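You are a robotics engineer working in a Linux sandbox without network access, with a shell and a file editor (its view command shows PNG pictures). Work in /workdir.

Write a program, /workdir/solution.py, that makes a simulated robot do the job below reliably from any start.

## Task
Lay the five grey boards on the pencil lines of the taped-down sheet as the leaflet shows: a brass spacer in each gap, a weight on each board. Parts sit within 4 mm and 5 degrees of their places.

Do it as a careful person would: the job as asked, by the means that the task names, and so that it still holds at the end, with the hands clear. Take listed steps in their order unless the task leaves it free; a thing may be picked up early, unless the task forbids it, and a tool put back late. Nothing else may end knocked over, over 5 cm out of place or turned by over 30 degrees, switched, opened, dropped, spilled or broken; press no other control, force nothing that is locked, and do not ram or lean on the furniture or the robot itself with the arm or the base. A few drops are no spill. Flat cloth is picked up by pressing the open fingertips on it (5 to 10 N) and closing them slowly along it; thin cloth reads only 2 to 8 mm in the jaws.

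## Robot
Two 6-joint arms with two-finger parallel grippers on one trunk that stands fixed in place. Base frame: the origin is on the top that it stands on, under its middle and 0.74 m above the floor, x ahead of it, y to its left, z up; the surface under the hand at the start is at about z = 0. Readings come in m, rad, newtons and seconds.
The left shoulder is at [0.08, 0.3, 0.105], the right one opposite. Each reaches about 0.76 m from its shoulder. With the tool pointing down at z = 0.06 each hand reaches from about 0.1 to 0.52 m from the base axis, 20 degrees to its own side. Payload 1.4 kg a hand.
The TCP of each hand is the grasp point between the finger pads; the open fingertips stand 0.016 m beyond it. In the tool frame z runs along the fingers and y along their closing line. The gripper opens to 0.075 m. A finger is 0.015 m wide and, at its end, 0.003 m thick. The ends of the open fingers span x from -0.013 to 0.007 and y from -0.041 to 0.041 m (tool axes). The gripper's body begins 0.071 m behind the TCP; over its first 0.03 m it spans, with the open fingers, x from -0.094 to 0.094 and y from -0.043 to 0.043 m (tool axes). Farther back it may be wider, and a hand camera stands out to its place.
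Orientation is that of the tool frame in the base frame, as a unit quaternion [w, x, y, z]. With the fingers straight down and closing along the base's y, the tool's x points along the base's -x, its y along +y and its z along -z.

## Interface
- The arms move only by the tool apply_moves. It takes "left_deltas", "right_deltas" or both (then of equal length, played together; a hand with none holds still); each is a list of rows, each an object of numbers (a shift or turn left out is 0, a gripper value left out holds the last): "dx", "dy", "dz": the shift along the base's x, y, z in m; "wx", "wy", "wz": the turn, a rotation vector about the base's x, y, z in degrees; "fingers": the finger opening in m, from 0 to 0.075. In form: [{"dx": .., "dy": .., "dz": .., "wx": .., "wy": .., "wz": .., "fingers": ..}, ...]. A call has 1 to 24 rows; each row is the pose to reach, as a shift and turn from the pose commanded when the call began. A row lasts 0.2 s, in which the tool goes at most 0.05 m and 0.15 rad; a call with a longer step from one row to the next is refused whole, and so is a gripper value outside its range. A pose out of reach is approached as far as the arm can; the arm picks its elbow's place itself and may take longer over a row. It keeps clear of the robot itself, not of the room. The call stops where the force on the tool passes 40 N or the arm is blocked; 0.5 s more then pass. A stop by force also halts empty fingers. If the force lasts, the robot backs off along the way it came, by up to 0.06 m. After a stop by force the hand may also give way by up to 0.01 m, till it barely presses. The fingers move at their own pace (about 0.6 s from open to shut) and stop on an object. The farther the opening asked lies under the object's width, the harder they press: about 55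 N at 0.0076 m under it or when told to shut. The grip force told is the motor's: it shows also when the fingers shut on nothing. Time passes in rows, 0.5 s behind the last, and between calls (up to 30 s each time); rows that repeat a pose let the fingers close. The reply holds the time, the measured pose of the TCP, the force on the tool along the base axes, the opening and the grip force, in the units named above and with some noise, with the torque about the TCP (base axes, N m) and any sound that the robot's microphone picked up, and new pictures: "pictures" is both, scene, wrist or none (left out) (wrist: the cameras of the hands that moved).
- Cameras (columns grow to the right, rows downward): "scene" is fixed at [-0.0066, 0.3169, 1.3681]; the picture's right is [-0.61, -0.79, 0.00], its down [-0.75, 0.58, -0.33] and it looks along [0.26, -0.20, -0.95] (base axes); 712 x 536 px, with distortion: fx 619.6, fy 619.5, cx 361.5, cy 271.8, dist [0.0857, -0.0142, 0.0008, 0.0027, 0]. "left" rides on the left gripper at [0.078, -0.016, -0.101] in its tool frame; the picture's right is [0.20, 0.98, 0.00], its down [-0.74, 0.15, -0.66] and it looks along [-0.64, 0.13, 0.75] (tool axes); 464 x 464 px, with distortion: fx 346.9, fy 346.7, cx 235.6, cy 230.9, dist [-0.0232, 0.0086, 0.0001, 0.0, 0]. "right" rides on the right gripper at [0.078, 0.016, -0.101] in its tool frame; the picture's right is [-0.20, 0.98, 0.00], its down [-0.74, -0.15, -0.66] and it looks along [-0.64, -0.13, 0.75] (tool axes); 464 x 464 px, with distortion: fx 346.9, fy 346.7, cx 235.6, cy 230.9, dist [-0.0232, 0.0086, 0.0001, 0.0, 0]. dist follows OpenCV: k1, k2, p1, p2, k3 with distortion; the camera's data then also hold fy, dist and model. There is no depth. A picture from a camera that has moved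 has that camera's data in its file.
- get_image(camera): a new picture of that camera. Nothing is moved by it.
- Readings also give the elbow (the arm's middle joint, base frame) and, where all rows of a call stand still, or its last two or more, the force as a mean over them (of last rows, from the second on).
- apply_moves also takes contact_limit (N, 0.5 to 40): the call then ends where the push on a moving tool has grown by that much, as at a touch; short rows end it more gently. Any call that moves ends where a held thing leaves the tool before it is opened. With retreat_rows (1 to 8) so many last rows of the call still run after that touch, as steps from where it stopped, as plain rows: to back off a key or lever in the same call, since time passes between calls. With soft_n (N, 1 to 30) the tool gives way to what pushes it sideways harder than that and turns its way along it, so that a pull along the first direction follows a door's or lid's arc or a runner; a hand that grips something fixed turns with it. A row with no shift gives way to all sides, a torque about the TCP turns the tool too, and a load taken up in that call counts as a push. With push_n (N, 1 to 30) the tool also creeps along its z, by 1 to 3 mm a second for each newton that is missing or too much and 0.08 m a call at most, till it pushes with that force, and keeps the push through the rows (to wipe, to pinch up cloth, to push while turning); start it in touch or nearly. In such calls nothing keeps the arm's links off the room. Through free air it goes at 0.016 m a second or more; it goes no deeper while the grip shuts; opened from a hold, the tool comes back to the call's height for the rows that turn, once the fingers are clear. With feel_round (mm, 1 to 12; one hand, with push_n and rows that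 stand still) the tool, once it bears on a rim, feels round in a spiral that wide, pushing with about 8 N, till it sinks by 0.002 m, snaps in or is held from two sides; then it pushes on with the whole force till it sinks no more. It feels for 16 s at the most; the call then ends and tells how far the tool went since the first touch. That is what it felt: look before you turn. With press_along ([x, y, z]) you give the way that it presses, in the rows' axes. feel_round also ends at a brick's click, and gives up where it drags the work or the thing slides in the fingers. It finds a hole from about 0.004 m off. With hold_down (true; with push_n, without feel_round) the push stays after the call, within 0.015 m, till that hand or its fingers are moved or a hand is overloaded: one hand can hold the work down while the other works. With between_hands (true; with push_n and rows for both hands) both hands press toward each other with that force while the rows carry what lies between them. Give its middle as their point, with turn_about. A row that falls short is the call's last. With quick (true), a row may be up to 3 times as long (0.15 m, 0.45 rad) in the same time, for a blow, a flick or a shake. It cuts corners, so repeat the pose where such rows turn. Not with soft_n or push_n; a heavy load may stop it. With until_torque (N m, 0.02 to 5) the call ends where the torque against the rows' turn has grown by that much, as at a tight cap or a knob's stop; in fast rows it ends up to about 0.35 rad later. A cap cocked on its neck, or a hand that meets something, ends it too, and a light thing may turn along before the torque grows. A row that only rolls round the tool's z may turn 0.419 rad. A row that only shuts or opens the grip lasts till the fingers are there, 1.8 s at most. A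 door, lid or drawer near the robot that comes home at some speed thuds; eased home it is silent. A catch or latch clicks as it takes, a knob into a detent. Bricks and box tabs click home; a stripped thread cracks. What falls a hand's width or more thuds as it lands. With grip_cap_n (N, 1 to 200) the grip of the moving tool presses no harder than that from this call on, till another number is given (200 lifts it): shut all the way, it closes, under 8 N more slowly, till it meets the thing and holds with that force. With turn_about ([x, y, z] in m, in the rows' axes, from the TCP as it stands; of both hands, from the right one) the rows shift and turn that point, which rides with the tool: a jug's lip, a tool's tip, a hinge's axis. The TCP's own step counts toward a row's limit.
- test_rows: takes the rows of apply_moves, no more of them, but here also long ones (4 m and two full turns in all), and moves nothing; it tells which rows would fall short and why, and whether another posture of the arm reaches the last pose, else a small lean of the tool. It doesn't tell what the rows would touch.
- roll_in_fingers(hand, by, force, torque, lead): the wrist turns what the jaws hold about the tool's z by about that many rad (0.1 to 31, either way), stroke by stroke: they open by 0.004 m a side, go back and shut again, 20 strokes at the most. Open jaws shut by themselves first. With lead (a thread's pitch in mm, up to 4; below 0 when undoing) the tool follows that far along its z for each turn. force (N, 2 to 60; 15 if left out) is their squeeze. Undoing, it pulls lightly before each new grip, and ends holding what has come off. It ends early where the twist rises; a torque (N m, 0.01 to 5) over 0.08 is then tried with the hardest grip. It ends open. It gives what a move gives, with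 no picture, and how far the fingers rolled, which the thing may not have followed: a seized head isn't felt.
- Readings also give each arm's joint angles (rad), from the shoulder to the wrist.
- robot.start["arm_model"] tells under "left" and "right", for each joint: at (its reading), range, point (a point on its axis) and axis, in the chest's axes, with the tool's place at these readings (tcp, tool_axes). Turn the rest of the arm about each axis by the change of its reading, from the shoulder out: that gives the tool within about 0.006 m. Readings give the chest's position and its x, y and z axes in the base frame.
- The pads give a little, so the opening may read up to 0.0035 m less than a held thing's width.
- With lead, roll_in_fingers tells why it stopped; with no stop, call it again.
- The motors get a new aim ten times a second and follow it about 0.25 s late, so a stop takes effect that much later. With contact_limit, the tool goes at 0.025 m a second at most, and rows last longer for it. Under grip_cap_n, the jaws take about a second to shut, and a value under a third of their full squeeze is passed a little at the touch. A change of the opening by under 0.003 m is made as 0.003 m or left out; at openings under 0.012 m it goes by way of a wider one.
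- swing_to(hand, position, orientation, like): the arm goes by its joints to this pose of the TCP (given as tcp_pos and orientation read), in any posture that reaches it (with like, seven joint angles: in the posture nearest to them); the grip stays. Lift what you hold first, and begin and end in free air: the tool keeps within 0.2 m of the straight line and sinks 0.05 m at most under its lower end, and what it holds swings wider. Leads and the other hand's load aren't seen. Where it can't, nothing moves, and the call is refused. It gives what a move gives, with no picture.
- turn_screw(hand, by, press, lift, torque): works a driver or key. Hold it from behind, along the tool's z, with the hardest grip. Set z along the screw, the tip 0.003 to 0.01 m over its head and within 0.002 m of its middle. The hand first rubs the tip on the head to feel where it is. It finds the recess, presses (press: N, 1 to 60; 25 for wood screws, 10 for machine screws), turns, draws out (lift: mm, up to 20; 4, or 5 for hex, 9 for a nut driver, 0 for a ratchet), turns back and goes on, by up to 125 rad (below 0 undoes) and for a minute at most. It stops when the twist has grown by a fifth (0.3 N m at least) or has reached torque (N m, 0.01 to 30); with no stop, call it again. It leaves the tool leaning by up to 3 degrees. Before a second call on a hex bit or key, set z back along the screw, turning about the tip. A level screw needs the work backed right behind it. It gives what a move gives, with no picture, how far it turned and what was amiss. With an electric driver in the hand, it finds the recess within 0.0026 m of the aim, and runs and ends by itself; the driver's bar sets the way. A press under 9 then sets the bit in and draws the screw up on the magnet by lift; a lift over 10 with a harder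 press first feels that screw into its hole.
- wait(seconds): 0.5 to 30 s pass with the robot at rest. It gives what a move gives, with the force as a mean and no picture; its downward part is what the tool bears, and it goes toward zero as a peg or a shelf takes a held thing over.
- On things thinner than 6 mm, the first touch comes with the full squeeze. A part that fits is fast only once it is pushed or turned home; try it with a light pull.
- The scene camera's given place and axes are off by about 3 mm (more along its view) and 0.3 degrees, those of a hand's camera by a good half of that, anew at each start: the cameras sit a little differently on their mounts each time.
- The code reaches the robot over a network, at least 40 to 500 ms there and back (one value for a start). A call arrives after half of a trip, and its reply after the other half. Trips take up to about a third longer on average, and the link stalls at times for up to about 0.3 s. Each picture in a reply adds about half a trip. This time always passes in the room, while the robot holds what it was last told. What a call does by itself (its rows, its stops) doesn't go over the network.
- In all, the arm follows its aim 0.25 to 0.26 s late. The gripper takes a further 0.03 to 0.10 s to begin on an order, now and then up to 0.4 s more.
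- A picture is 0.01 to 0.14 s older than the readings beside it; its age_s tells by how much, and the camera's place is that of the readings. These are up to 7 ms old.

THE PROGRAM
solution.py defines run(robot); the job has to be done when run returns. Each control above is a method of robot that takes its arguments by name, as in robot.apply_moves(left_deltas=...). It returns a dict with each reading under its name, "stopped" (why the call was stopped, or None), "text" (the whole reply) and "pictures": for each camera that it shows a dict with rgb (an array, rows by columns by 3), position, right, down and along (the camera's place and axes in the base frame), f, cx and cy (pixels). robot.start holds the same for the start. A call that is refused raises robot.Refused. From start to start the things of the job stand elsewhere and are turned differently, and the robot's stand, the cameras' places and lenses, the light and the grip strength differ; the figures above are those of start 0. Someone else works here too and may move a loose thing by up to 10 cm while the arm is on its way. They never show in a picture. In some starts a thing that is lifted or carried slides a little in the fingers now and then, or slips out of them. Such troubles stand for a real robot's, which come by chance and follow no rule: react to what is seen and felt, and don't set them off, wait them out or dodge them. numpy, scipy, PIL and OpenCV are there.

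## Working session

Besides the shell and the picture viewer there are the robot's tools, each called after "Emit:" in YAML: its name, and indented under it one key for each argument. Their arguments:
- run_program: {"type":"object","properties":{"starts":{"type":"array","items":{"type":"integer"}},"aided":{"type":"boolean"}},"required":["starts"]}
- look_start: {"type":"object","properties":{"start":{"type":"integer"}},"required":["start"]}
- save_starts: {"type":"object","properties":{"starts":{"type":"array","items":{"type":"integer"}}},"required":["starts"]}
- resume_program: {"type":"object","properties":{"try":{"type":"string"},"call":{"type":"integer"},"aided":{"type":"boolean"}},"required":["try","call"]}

Start 0 reads:
t: 0.0
left_tcp_pos: [0.3974, 0.2964, 0.1186]
left_orientation: [-0.005, -0.001, 1.0, -0.003]
left_ft_force: [0.5, 0.0, -0.5]
left_wrist_torque: [-0.03, 0.02, -0.02]
left_width: 0.075
left_gripper_force: 0.1
left_joint angles: [0.007, 0.438, 0.0, 1.314, 1.398, 1.566, 0.009]
left_elbow: [0.192, 0.2991, 0.344]
right_tcp_pos: [0.3975, -0.2968, 0.1219]
right_orientation: [-0.012, 0.003, 1.0, 0.002]
right_ft_force: [-0.4, 0.2, -0.5]
right_wrist_torque: [0.0, 0.01, 0.01]
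right_width: 0.075
right_gripper_force: 0.0
right_joint angles: [0.005, 0.452, 0.0, 1.285, 1.428, 1.567, 0.012]
right_elbow: [0.1948, -0.299, 0.342]
chest position: [0.0001, -0.0, 0.105]
chest axes: [[1.0, 0.0, 0.0], [0.0, 1.0, 0.0], [0.0, 0.0, 1.0]]
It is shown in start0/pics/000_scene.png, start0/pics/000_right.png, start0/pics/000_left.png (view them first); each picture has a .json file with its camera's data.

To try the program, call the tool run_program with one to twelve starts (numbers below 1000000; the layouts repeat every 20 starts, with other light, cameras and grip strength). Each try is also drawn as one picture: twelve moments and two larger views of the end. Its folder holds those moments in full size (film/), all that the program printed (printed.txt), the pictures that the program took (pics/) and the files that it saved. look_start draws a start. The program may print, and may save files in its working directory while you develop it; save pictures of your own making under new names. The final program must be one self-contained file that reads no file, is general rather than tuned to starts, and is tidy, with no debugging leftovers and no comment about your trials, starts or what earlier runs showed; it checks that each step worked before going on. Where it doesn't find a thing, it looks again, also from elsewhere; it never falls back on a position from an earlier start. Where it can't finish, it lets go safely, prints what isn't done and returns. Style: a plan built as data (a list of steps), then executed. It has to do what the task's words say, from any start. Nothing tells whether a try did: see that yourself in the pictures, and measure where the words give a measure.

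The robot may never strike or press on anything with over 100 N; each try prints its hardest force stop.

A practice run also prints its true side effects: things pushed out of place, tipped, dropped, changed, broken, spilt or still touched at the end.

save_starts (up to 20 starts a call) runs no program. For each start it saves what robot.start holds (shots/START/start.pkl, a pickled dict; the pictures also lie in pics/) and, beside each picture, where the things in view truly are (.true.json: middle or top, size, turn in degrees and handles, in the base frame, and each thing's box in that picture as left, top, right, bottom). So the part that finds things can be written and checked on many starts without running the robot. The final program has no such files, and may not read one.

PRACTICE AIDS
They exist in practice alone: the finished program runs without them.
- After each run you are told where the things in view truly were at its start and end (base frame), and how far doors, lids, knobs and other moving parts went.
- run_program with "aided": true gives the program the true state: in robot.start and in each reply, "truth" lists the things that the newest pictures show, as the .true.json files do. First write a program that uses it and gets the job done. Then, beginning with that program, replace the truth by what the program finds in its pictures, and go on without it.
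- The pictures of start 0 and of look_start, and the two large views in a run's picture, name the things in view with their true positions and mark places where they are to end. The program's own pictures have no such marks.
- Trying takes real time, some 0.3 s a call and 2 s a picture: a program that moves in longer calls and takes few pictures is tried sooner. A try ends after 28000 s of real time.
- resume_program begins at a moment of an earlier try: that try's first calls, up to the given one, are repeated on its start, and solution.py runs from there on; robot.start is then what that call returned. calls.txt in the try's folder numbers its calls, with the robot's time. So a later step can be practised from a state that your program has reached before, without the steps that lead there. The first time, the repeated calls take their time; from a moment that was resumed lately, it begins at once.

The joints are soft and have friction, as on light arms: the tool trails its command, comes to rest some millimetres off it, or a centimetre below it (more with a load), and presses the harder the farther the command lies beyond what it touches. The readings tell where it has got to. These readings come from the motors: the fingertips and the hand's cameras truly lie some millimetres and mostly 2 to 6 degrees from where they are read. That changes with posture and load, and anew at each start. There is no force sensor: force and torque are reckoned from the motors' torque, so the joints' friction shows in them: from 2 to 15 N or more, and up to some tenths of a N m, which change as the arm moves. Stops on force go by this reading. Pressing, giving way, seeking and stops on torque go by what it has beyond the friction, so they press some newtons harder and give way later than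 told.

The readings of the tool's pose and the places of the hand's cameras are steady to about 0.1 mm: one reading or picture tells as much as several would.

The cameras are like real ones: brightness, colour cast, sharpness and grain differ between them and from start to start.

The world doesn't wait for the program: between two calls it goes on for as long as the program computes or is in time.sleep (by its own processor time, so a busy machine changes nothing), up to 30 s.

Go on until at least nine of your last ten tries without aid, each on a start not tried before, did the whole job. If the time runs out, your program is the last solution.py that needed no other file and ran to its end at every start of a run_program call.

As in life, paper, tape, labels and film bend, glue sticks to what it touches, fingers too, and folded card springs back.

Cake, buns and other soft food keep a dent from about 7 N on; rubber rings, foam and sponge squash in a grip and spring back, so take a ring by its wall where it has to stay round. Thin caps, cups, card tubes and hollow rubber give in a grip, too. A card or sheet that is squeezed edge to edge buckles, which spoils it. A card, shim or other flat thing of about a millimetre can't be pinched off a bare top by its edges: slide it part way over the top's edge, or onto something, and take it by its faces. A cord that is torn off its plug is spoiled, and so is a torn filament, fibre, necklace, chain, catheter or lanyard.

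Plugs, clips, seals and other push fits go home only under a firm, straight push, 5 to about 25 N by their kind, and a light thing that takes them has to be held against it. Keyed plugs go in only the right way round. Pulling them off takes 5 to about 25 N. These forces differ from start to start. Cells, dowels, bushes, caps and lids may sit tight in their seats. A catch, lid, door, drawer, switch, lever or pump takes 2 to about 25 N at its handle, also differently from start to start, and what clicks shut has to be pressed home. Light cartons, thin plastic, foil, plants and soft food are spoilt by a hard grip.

```bash
cd /workdir; ls -laR . | head -50; for f in start0/pics/*.json; do echo $f; cat $f; echo; done; nproc; free -g; python3 -c "import cv2, numpy, scipy; print(cv2.__version__, numpy.__version__, scipy.__version__)"
```

```text
.:
total 16
drwxr-xr-x  4 agent agent 4096 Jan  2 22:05 .
drwxr-xr-x 22 root  root  4096 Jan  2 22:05 ..
drwxr-xr-x  2 agent agent 4096 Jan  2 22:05 pics
drwxr-xr-x  3 agent agent 4096 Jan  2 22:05 start0

./pics:
total 8
drwxr-xr-x 2 agent agent 4096 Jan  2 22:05 .
drwxr-xr-x 4 agent agent 4096 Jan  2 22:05 ..

./start0:
total 12
drwxr-xr-x 3 agent agent 4096 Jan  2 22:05 .
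drwxr-xr-x 4 agent agent 4096 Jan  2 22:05 ..
drwxr-xr-x 2 agent agent 4096 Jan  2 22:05 pics

./start0/pics:
total 1024
drwxr-xr-x 2 agent agent   4096 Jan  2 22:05 .
drwxr-xr-x 3 agent agent   4096 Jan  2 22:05 ..
-rw-r--r-- 1 agent agent    273 Jan  1  1970 000_left.json
-rw-r--r-- 1 agent agent 217129 Jan  1  1970 000_left.png
-rw-r--r-- 1 agent agent    273 Jan  1  1970 000_right.json
-rw-r--r-- 1 agent agent 257466 Jan  1  1970 000_right.png
-rw-r--r-- 1 agent agent    276 Jan  1  1970 000_scene.json
-rw-r--r-- 1 agent agent 548420 Jan  1  1970 000_scene.png
start0/pics/000_left.json
{"position": [0.3205, 0.2812, 0.2205], "right": [-0.2038, 0.979, -0.0017], "down": [0.7455, 0.1564, 0.6478], "along": [0.6345, 0.1307, -0.7618], "f": 346.9, "cx": 235.6, "cy": 230.9, "fy": 346.7, "dist": [-0.0232, 0.0086, 0.0001, 0.0, 0], "model": "radial", "age_s": 0.038}
start0/pics/000_right.json
{"position": [0.3232, -0.2819, 0.2241], "right": [0.2099, 0.9778, -0.0014], "down": [0.7527, -0.1607, 0.6384], "along": [0.624, -0.135, -0.7697], "f": 346.9, "cx": 235.6, "cy": 230.9, "fy": 346.7, "dist": [-0.0232, 0.0086, 0.0001, 0.0, 0], "model": "radial", "age_s": 0.04}
start0/pics/000_scene.json
{"position": [-0.0066, 0.3169, 1.3681], "right": [-0.614, -0.7893, 0.0], "down": [-0.746, 0.5803, -0.3266], "along": [0.2578, -0.2005, -0.9452], "f": 619.6, "cx": 361.5, "cy": 271.8, "fy": 619.5, "dist": [0.0857, -0.0142, 0.0008, 0.0027, 0], "model": "radial", "age_s": 0.058}
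2
               total        used        free      shared  buff/cache   available
Mem:               3           0           3           0           0           3
Swap:              0           0           0
4.12.0 2.3.5 1.16.1
```

View /workdir/start0/pics/000_scene.png

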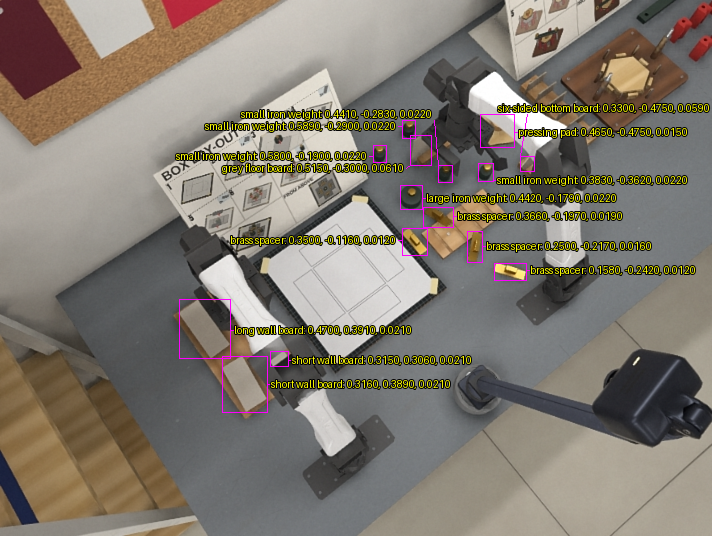

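View /workdir/start0/pics/000_right.png

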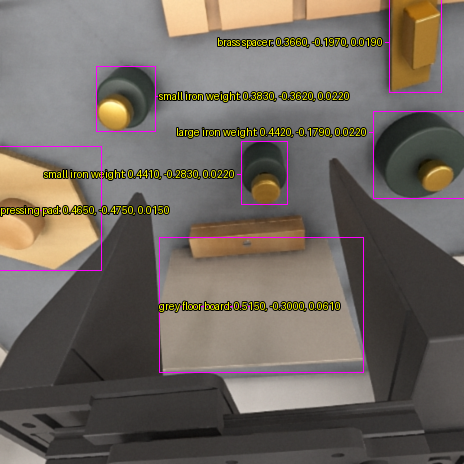

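View /workdir/start0/pics/000_left.png

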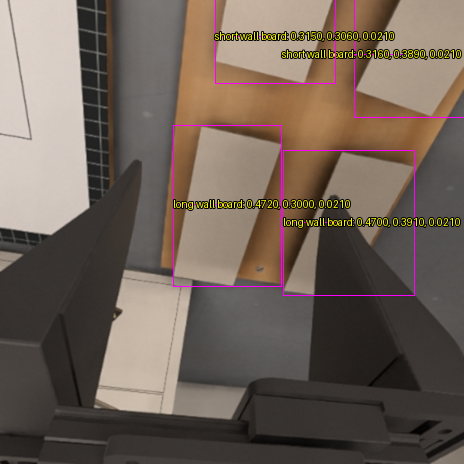

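Emit:
save_starts:
  starts: [0,1,2,3,4,5,6,7,8,9,10,11,12,13,14,15,16,17,18,19]

```text
shots/0: start.pkl, pics/000_scene.true.json, pics/000_right.true.json, pics/000_left.true.json
shots/1: start.pkl, pics/000_scene.true.json, pics/000_right.true.json, pics/000_left.true.json
shots/2: start.pkl, pics/000_scene.true.json, pics/000_right.true.json, pics/000_left.true.json
shots/3: start.pkl, pics/000_scene.true.json, pics/000_right.true.json, pics/000_left.true.json
shots/4: start.pkl, pics/000_scene.true.json, pics/000_right.true.json, pics/000_left.true.json
shots/5: start.pkl, pics/000_scene.true.json, pics/000_right.true.json, pics/000_left.true.json
shots/6: start.pkl, pics/000_scene.true.json, pics/000_right.true.json, pics/000_left.true.json
shots/7: start.pkl, pics/000_scene.true.json, pics/000_right.true.json, pics/000_left.true.json
shots/8: start.pkl, pics/000_scene.true.json, pics/000_right.true.json, pics/000_left.true.json
shots/9: start.pkl, pics/000_scene.true.json, pics/000_right.true.json, pics/000_left.true.json
shots/10: start.pkl, pics/000_scene.true.json, pics/000_right.true.json, pics/000_left.true.json
shots/11: start.pkl, pics/000_scene.true.json, pics/000_right.true.json, pics/000_left.true.json
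shots/12: start.pkl, pics/000_scene.true.json, pics/000_right.true.json, pics/000_left.true.json
shots/13: start.pkl, pics/000_scene.true.json, pics/000_right.true.json, pics/000_left.true.json
shots/14: start.pkl, pics/000_scene.true.json, pics/000_right.true.json, pics/000_left.true.json
shots/15: start.pkl, pics/000_scene.true.json, pics/000_right.true.json, pics/000_left.true.json
shots/16: start.pkl, pics/000_scene.true.json, pics/000_right.true.json, pics/000_left.true.json
shots/17: start.pkl, pics/000_scene.true.json, pics/000_right.true.json, pics/000_left.true.json
shots/18: start.pkl, pics/000_scene.true.json, pics/000_right.true.json, pics/000_left.true.json
shots/19: start.pkl, pics/000_scene.true.json, pics/000_right.true.json, pics/000_left.true.json
```

Emit:
look_start:
  start: 1

```text
t: 0.0
left_tcp_pos: [0.3959, 0.2964, 0.1237]
left_orientation: [-0.01, 0.001, 1.0, -0.002]
left_ft_force: [0.2, 0.6, 0.4]
left_wrist_torque: [-0.01, -0.02, 0.0]
left_width: 0.075
left_gripper_force: 0.0
left_joint angles: [0.007, 0.442, 0.0, 1.292, 1.426, 1.567, 0.007]
left_elbow: [0.193, 0.2991, 0.3443]
right_tcp_pos: [0.3964, -0.2969, 0.1279]
right_orientation: [-0.01, -0.008, 1.0, 0.003]
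right_ft_force: [0.3, -1.3, 0.3]
right_wrist_torque: [-0.03, -0.01, 0.02]
right_width: 0.075
right_gripper_force: 0.0
right_joint angles: [0.007, 0.447, 0.0, 1.267, 1.447, 1.564, -0.009]
right_elbow: [0.194, -0.2992, 0.343]
chest position: [0.0001, -0.0001, 0.1052]
chest axes: [[1.0, 0.0, 0.0], [0.0, 1.0, 0.0], [0.0, 0.0, 1.0]]
pictures: runs/002_start1/pics/000_scene.png, runs/002_start1/pics/000_right.png, runs/002_start1/pics/000_left.png
```

```bash
cd /workdir; ls -R shots/0; cat shots/0/pics/000_scene.true.json; echo; cat shots/0/pics/000_left.true.json; echo; python3 -c "
import pickle
d=pickle.load(open('shots/0/start.pkl','rb'))
for k,v in d.items():
    if k=='pictures':
        for c,p in v.items(): print(c,{kk:(vv if kk!='rgb' else vv.shape) for kk,vv in p.items()})
    else: print(k,repr(v))
"
```

```text
shots/0:
pics
start.pkl

shots/0/pics:
000_left.json
000_left.png
000_left.true.json
000_right.json
000_right.png
000_right.true.json
000_scene.json
000_scene.png
000_scene.true.json
{"time_s": 0.0, "things": [{"name": "grey floor board", "centre": [0.515, -0.3, 0.061], "size": [0.11, 0.13, 0.002], "yaw": 0.0, "tilt": 90, "foot_top_z": [0.006, 0.116], "box": [410, 135, 431, 165]}, {"name": "long wall board", "centre": [0.47, 0.391, 0.021], "size": [0.05, 0.13, 0.002], "yaw": -90.0, "tilt": 0, "foot_top_z": [0.02, 0.023], "box": [179, 299, 230, 358]}, {"name": "long wall board", "centre": [0.472, 0.3, 0.021], "size": [0.05, 0.13, 0.002], "yaw": -92.0, "tilt": 0, "foot_top_z": [0.02, 0.023]}, {"name": "short wall board", "centre": [0.316, 0.389, 0.021], "size": [0.05, 0.11, 0.002], "yaw": -95.0, "tilt": 0, "foot_top_z": [0.02, 0.023], "box": [222, 356, 267, 412]}, {"name": "short wall board", "centre": [0.315, 0.306, 0.021], "size": [0.05, 0.11, 0.002], "yaw":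 -92.0, "tilt": 0, "foot_top_z": [0.02, 0.023], "box": [270, 351, 288, 366]}, {"name": "brass spacer", "centre": [0.366, -0.197, 0.019], "size": [0.022, 0.07, 0.023], "yaw": 102.0, "tilt": 13, "foot_top_z": [0.0, 0.038], "box": [423, 207, 453, 227]}, {"name": "brass spacer", "centre": [0.35, -0.116, 0.012], "size": [0.022, 0.07, 0.023], "yaw": -90.0, "tilt": 0, "foot_top_z": [0.0, 0.023], "box": [402, 228, 427, 255]}, {"name": "brass spacer", "centre": [0.25, -0.217, 0.016], "size": [0.022, 0.07, 0.023], "yaw": -139.0, "tilt": 16, "foot_top_z": [-0.002, 0.034], "box": [467, 231, 482, 262]}, {"name": "brass spacer", "centre": [0.158, -0.242, 0.012], "size": [0.022, 0.07, 0.023], "yaw": 124.0, "tilt": 0, "foot_top_z": [0.0, 0.023], "box": [494, 263, 526, 280]}, {"name": "large iron weight", "centre": [0.442, -0.179, 0.022], "size": [0.052, 0.052, 0.044], "yaw": 1.0, "tilt": 0, "foot_top_z": [0.0, 0.044], "box": [400, 185, 422, 209]}, {"name": "small iron weight", "centre": [0.383, -0.362, 0.022], "size": [0.03, 0.03, 0.044], "yaw": 47.0, "tilt": 0, "foot_top_z": [0.0, 0.044], "box": [478, 163, 493, 181]}, {"name": "small iron weight", "centre": [0.58, -0.19, 0.022], "size": [0.03, 0.03, 0.044], "yaw": -31.0, "tilt": 0, "foot_top_z": [0.0, 0.044], "box": [373, 145, 386, 162]}, {"name": "small iron weight", "centre": [0.441, -0.283, 0.022], "size": [0.03, 0.03, 0.044], "yaw": -69.0, "tilt": 0, "foot_top_z": [0.0, 0.044], "box": [438, 165, 452, 182]}, {"name": "small iron weight", "centre": [0.589, -0.29, 0.022], "size": [0.03, 0.03, 0.044], "yaw": -124.0, "tilt": 0, "foot_top_z": [0.0, 0.044], "box": [402, 120, 415, 138]}, {"name": "six-sided bottom board", "centre": [0.33, -0.475, 0.059], "size": [0.106, 0.122, 0.003], "yaw": -180.0, "tilt": 90, "foot_top_z": [0.006, 0.112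], "box": [520, 156, 534, 171]}, {"name": "pressing pad", "centre": [0.465, -0.475, 0.015], "size": [0.104, 0.12, 0.029], "yaw": -90.0, "tilt": 0, "foot_top_z": [0.0, 0.029], "box": [480, 114, 514, 147]}]}
{"time_s": 0.0, "things": [{"name": "grey floor board", "centre": [0.515, -0.3, 0.061], "size": [0.11, 0.13, 0.002], "yaw": 0.0, "tilt": 90, "foot_top_z": [0.006, 0.116]}, {"name": "long wall board", "centre": [0.47, 0.391, 0.021], "size": [0.05, 0.13, 0.002], "yaw": -90.0, "tilt": 0, "foot_top_z": [0.02, 0.023], "box": [283, 150, 414, 295]}, {"name": "long wall board", "centre": [0.472, 0.3, 0.021], "size": [0.05, 0.13, 0.002], "yaw": -92.0, "tilt": 0, "foot_top_z": [0.02, 0.023], "box": [173, 125, 281, 286]}, {"name": "short wall board", "centre": [0.316, 0.389, 0.021], "size": [0.05, 0.11, 0.002], "yaw": -95.0, "tilt": 0, "foot_top_z": [0.02, 0.023], "box": [354, -6, 472, 117]}, {"name": "short wall board", "centre": [0.315, 0.306, 0.021], "size": [0.05, 0.11, 0.002], "yaw": -92.0, "tilt": 0, "foot_top_z": [0.02, 0.023], "box": [215, -6, 335, 83]}, {"name": "brass spacer", "centre": [0.366, -0.197, 0.019], "size": [0.022, 0.07, 0.023], "yaw": 102.0, "tilt": 13, "foot_top_z": [0.0, 0.038]}, {"name": "brass spacer", "centre": [0.35, -0.116, 0.012], "size": [0.022, 0.07, 0.023], "yaw": -90.0, "tilt": 0, "foot_top_z": [0.0, 0.023]}, {"name": "brass spacer", "centre": [0.25, -0.217, 0.016], "size": [0.022, 0.07, 0.023], "yaw": -139.0, "tilt": 16, "foot_top_z": [-0.002, 0.034]}, {"name": "brass spacer", "centre": [0.158, -0.242, 0.012], "size": [0.022, 0.07, 0.023], "yaw": 124.0, "tilt": 0, "foot_top_z": [0.0, 0.023]}, {"name": "large iron weight", "centre": [0.442, -0.179, 0.022], "size": [0.052, 0.052, 0.044], "yaw": 1.0, "tilt": 0, "foot_top_z": [0.0, 0.044]}, {"name":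 "small iron weight", "centre": [0.383, -0.362, 0.022], "size": [0.03, 0.03, 0.044], "yaw": 47.0, "tilt": 0, "foot_top_z": [0.0, 0.044]}, {"name": "small iron weight", "centre": [0.58, -0.19, 0.022], "size": [0.03, 0.03, 0.044], "yaw": -31.0, "tilt": 0, "foot_top_z": [0.0, 0.044]}, {"name": "small iron weight", "centre": [0.441, -0.283, 0.022], "size": [0.03, 0.03, 0.044], "yaw": -69.0, "tilt": 0, "foot_top_z": [0.0, 0.044]}, {"name": "small iron weight", "centre": [0.589, -0.29, 0.022], "size": [0.03, 0.03, 0.044], "yaw": -124.0, "tilt": 0, "foot_top_z": [0.0, 0.044]}, {"name": "six-sided bottom board", "centre": [0.33, -0.475, 0.059], "size": [0.106, 0.122, 0.003], "yaw": -180.0, "tilt": 90, "foot_top_z": [0.006, 0.112]}, {"name": "pressing pad", "centre": [0.465, -0.475, 0.015], "size": [0.104, 0.12, 0.029], "yaw": -90.0, "tilt": 0, "foot_top_z": [0.0, 0.029]}]}
stopped None
text 't: 0.0\nleft_tcp_pos: [0.3974, 0.2964, 0.1186]\nleft_orientation: [-0.005, -0.001, 1.0, -0.003]\nleft_ft_force: [0.5, 0.0, -0.5]\nleft_wrist_torque: [-0.03, 0.02, -0.02]\nleft_width: 0.075\nleft_gripper_force: 0.1\nleft_joint angles: [0.007, 0.438, 0.0, 1.314, 1.398, 1.566, 0.009]\nleft_elbow: [0.192, 0.2991, 0.344]\nright_tcp_pos: [0.3975, -0.2968, 0.1219]\nright_orientation: [-0.012, 0.003, 1.0, 0.002]\nright_ft_force: [-0.4, 0.2, -0.5]\nright_wrist_torque: [0.0, 0.01, 0.01]\nright_width: 0.075\nright_gripper_force: 0.0\nright_joint angles: [0.005, 0.452, 0.0, 1.285, 1.428, 1.567, 0.012]\nright_elbow: [0.1948, -0.299, 0.342]\nchest position: [0.0001, -0.0, 0.105]\nchest axes: [[1.0, 0.0, 0.0], [0.0, 1.0, 0.0], [0.0, 0.0, 1.0]]'
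t 0.0
left_tcp_pos [0.3974, 0.2964, 0.1186]
left_orientation [-0.005, -0.001, 1.0, -0.003]
left_ft_force [0.5, 0.0, -0.5]
left_wrist_torque [-0.03, 0.02, -0.02]
left_width 0.075
left_gripper_force 0.1
left_joint angles [0.007, 0.438, 0.0, 1.314, 1.398, 1.566, 0.009]
left_elbow [0.192, 0.2991, 0.344]
right_tcp_pos [0.3975, -0.2968, 0.1219]
right_orientation [-0.012, 0.003, 1.0, 0.002]
right_ft_force [-0.4, 0.2, -0.5]
right_wrist_torque [0.0, 0.01, 0.01]
right_width 0.075
right_gripper_force 0.0
right_joint angles [0.005, 0.452, 0.0, 1.285, 1.428, 1.567, 0.012]
right_elbow [0.1948, -0.299, 0.342]
chest position [0.0001, -0.0, 0.105]
chest axes [[1.0, 0.0, 0.0], [0.0, 1.0, 0.0], [0.0, 0.0, 1.0]]
scene {'position': array([-0.0066,  0.3169,  1.3681]), 'right': array([-0.614 , -0.7893,  0.    ]), 'down': array([-0.746 ,  0.5803, -0.3266]), 'along': array([ 0.2578, -0.2005, -0.9452]), 'f': 619.6, 'cx': 361.5, 'cy': 271.8, 'fy': 619.5, 'dist': array([ 0.0857, -0.0142,  0.0008,  0.0027,  0.    ]), 'model': 'radial', 'age_s': 0.058, 'rgb': (536, 712, 3)}
right {'position': array([ 0.3232, -0.2819,  0.2241]), 'right': array([ 0.2099,  0.9778, -0.0014]), 'down': array([ 0.7527, -0.1607,  0.6384]), 'along': array([ 0.624 , -0.135 , -0.7697]), 'f': 346.9, 'cx': 235.6, 'cy': 230.9, 'fy': 346.7, 'dist': array([-0.0232,  0.0086,  0.0001,  0.    ,  0.    ]), 'model': 'radial', 'age_s': 0.04, 'rgb': (464, 464, 3)}
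left {'position': array([0.3205, 0.2812, 0.2205]), 'right': array([-0.2038,  0.979 , -0.0017]), 'down': array([0.7455, 0.1564, 0.6478]), 'along': array([ 0.6345,  0.1307, -0.7618]), 'f': 346.9, 'cx': 235.6, 'cy': 230.9, 'fy': 346.7, 'dist': array([-0.0232,  0.0086,  0.0001,  0.    ,  0.    ]), 'model': 'radial', 'age_s': 0.038, 'rgb': (464, 464, 3)}
arm_model {'left': {'at': [0.00698, 0.43895, 0.0, 1.31511, 1.39836, 1.56608, 0.00803], 'range': [[-2.58309, 3.01942], [-1.53589, 2.05949], [0.0, 0.0], [0.03491, 3.05433], [-1.53589, 1.53589], [0.03491, 3.10669], [-2.05949, 2.05949]], 'point': [[0.06, 0.3, -0.0409], [0.08, 0.2998, 0.0], [0.08, 0.2998, 0.0], [0.1922, 0.2991, 0.239], [0.444, 0.2973, 0.2534], [0.4827, 0.2971, 0.179], [0.4428, 0.2972, 0.1441]], 'axis': [[0.0, 0.0, -1.0], [0.007, 1.0, 0.0], [0.0, 0.0, 0.0], [0.007, 1.0, 0.0], [0.007, 1.0, 0.0], [0.9999, -0.007, -0.0108], [0.0108, 0.0047, 0.9999]], 'slides': [False, False, False, False, False, False, False], 'tcp': [0.3974, 0.2965, 0.0136], 'tool_axes': [[-0.9999, -0.001, 0.0108], [-0.0011, 1.0, -0.0046], [-0.0108, -0.0047, -0.9999]]}, 'right': {'at': [0.00593, 0.45256, 0.0, 1.28509, 1.42785, 1.56748, 0.01257], 'range': [[-2.58309, 3.01942], [-1.53589, 2.05949], [0.0, 0.0], [0.03491, 3.05433], [-1.53589, 1.53589], [0.03491, 3.10669], [-2.05949, 2.05949]], 'point': [[0.06, -0.3, -0.0409], [0.08, -0.2999, 0.0], [0.08, -0.2999, 0.0], [0.1955, -0.2992, 0.2375], [0.447, -0.2976, 0.2559], [0.4847, -0.2974, 0.181], [0.4444, -0.2976, 0.1466]], 'axis': [[0.0, 0.0, 1.0], [-0.006, 1.0, 0.0], [0.0, 0.0, 0.0], [-0.006, 1.0, 0.0], [-0.006, 1.0, 0.0], [-0.9997, -0.006, 0.024], [-0.024, 0.0031, -0.9997]], 'slides': [False, False, False, False, False, False, False], 'tcp': [0.3973, -0.2969, 0.0167], 'tool_axes': [[-0.9997, 0.0065, 0.0241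], [0.0066, 1.0, 0.003], [-0.024, 0.0031, -0.9997]]}}
```

View /workdir/runs/002_start1/pics/000_scene.png

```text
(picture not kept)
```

```bash
cd /workdir; mkdir -p v; cat > lib0.py <<'E'
import pickle, json, numpy as np, cv2
def load(s):
    d=pickle.load(open(f'/workdir/shots/{s}/start.pkl','rb'))
    t=json.load(open(f'/workdir/shots/{s}/pics/000_scene.true.json'))['things']
    return d,t
def proj(p,P):
    P=np.asarray(P,float)
    R=np.array([p['right'],p['down'],p['along']])
    q=(P-p['position'])@R.T
    x=q[...,0]/q[...,2]; y=q[...,1]/q[...,2]
    k1,k2,p1,p2,k3=p['dist']; r2=x*x+y*y
    d=1+k1*r2+k2*r2*r2+k3*r2**3
    xd=x*d+2*p1*x*y+p2*(r2+2*x*x); yd=y*d+p1*(r2+2*y*y)+2*p2*x*y
    return np.stack([xd*p['f']+p['cx'],yd*p['fy']+p['cy']],-1)
def ortho(p,z=0,x0=0.05,x1=0.8,y0=-0.6,y1=0.6,res=0.001):
    xs=np.arange(x1,x0,-res); ys=np.arange(y1,y0,-res)
    X,Y=np.meshgrid(xs,ys,indexing='ij')
    uv=proj(p,np.stack([X,Y,np.full_like(X,z)],-1)).astype(np.float32)
    return cv2.remap(p['rgb'],uv[...,0],uv[...,1],cv2.INTER_CUBIC)
def save(n,im): cv2.imwrite(n,np.ascontiguousarray(im[...,::-1]))
E
python3 -c "
from lib0 import *
ims=[]
for s in range(20):
    d,t=load(s); p=d['pictures']['scene']
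    print(s,p['position'],p['f'],p['rgb'].shape, d['pictures']['left']['f'],d['pictures']['left']['rgb'].shape, d['left_tcp_pos'], d['right_tcp_pos'])
    im=ortho(p,res=0.0015); cv2.putText(im,str(s),(10,30),0,1,(255,0,0),2); ims.append(im)
for k in range(4):
    a=ims[k*6:k*6+6]
    while len(a)<6: a.append(np.zeros_like(ims[0]))
    save(f'v/o{k}.png',np.vstack([np.hstack(a[i:i+2]) for i in (0,2,4)]))
"
```

```text
0 [-0.0066  0.3169  1.3681] 619.6 (536, 712, 3) 346.9 (464, 464, 3) [0.3974, 0.2964, 0.1186] [0.3975, -0.2968, 0.1219]
1 [0.0773 0.4126 1.0641] 425.2 (536, 712, 3) 346.9 (464, 464, 3) [0.3959, 0.2964, 0.1237] [0.3964, -0.2969, 0.1279]
2 [-0.5012  0.8617  1.0295] 712.8 (536, 712, 3) 346.9 (464, 464, 3) [0.3981, 0.2965, 0.1149] [0.3962, -0.2968, 0.1218]
3 [-0.6835  1.5232  1.4891] 712.8 (536, 712, 3) 346.9 (464, 464, 3) [0.3969, 0.2963, 0.1165] [0.396, -0.2964, 0.1214]
4 [-0.1655  0.4469  0.8241] 551.8 (536, 712, 3) 346.9 (464, 464, 3) [0.3917, 0.2966, 0.1179] [0.3967, -0.2962, 0.1218]
5 [0.0898 0.1322 1.1293] 433.9 (536, 712, 3) 346.9 (464, 464, 3) [0.2051, 0.5206, 0.1168] [0.3963, -0.2963, 0.1218]
6 [-0.0333 -0.0805  1.0929] 485.3 (536, 712, 3) 346.9 (464, 464, 3) [0.3961, 0.2965, 0.1167] [0.3981, -0.2966, 0.1213]
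7 [-0.1037 -0.3006  0.9187] 539.8 (536, 712, 3) 346.9 (464, 464, 3) [0.3951, 0.2963, 0.1173] [0.3962, -0.2962, 0.122]
8 [-0.4802 -0.9653  1.3685] 712.8 (536, 712, 3) 346.9 (464, 464, 3) [0.3958, 0.2963, 0.1168] [0.2303, -0.5032, 0.1216]
9 [0.1148 0.0069 1.0906] 562.3 (536, 712, 3) 346.9 (464, 464, 3) [0.3959, 0.2965, 0.1163] [0.3963, -0.2966, 0.1218]
10 [ 0.0653 -0.1812  1.089 ] 541.8 (536, 712, 3) 346.9 (464, 464, 3) [0.3957, 0.2967, 0.1115] [0.3974, -0.2963, 0.1204]
11 [-0.0474  0.5972  0.9477] 441.3 (536, 712, 3) 346.9 (464, 464, 3) [0.2235, 0.5105, 0.1194] [0.3963, -0.2965, 0.1214]
12 [-0.362  -1.0562  1.2804] 712.8 (536, 712, 3) 346.9 (464, 464, 3) [0.3967, 0.2963, 0.1165] [0.3965, -0.2966, 0.1215]
13 [ 5.6200e-02 -7.0000e-04  1.1336e+00] 415.2 (536, 712, 3) 346.9 (464, 464, 3) [0.2117, 0.5118, 0.1228] [0.3965, -0.2968, 0.122]
14 [0.1048 0.3973 1.0707] 425.4 (536, 712, 3) 346.9 (464, 464, 3) [0.3951, 0.2967, 0.1169] [0.3964, -0.2961, 0.1214]
15 [-0.1229 -0.1809  1.1313] 548.5 (536, 712, 3) 346.9 (464, 464, 3) [0.3978, 0.2964, 0.1146] [0.3959, -0.2967, 0.1214]
16 [-0.0856 -0.0228  1.0426] 515.1 (536, 712, 3) 346.9 (464, 464, 3) [0.3963, 0.2968, 0.1184] [0.3965, -0.2964, 0.1233]
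17 [0.0176 0.391  1.0757] 396.9 (536, 712, 3) 346.9 (464, 464, 3) [0.397, 0.2969, 0.1188] [0.3964, -0.2967, 0.1269]
18 [0.0639 0.0927 1.1182] 469.5 (536, 712, 3) 346.9 (464, 464, 3) [0.3975, 0.2965, 0.1132] [0.3964, -0.2966, 0.1213]
19 [0.0508 0.027  1.1224] 475.1 (536, 712, 3) 346.9 (464, 464, 3) [0.2104, 0.518, 0.1178] [0.3972, -0.2969, 0.1218]
```

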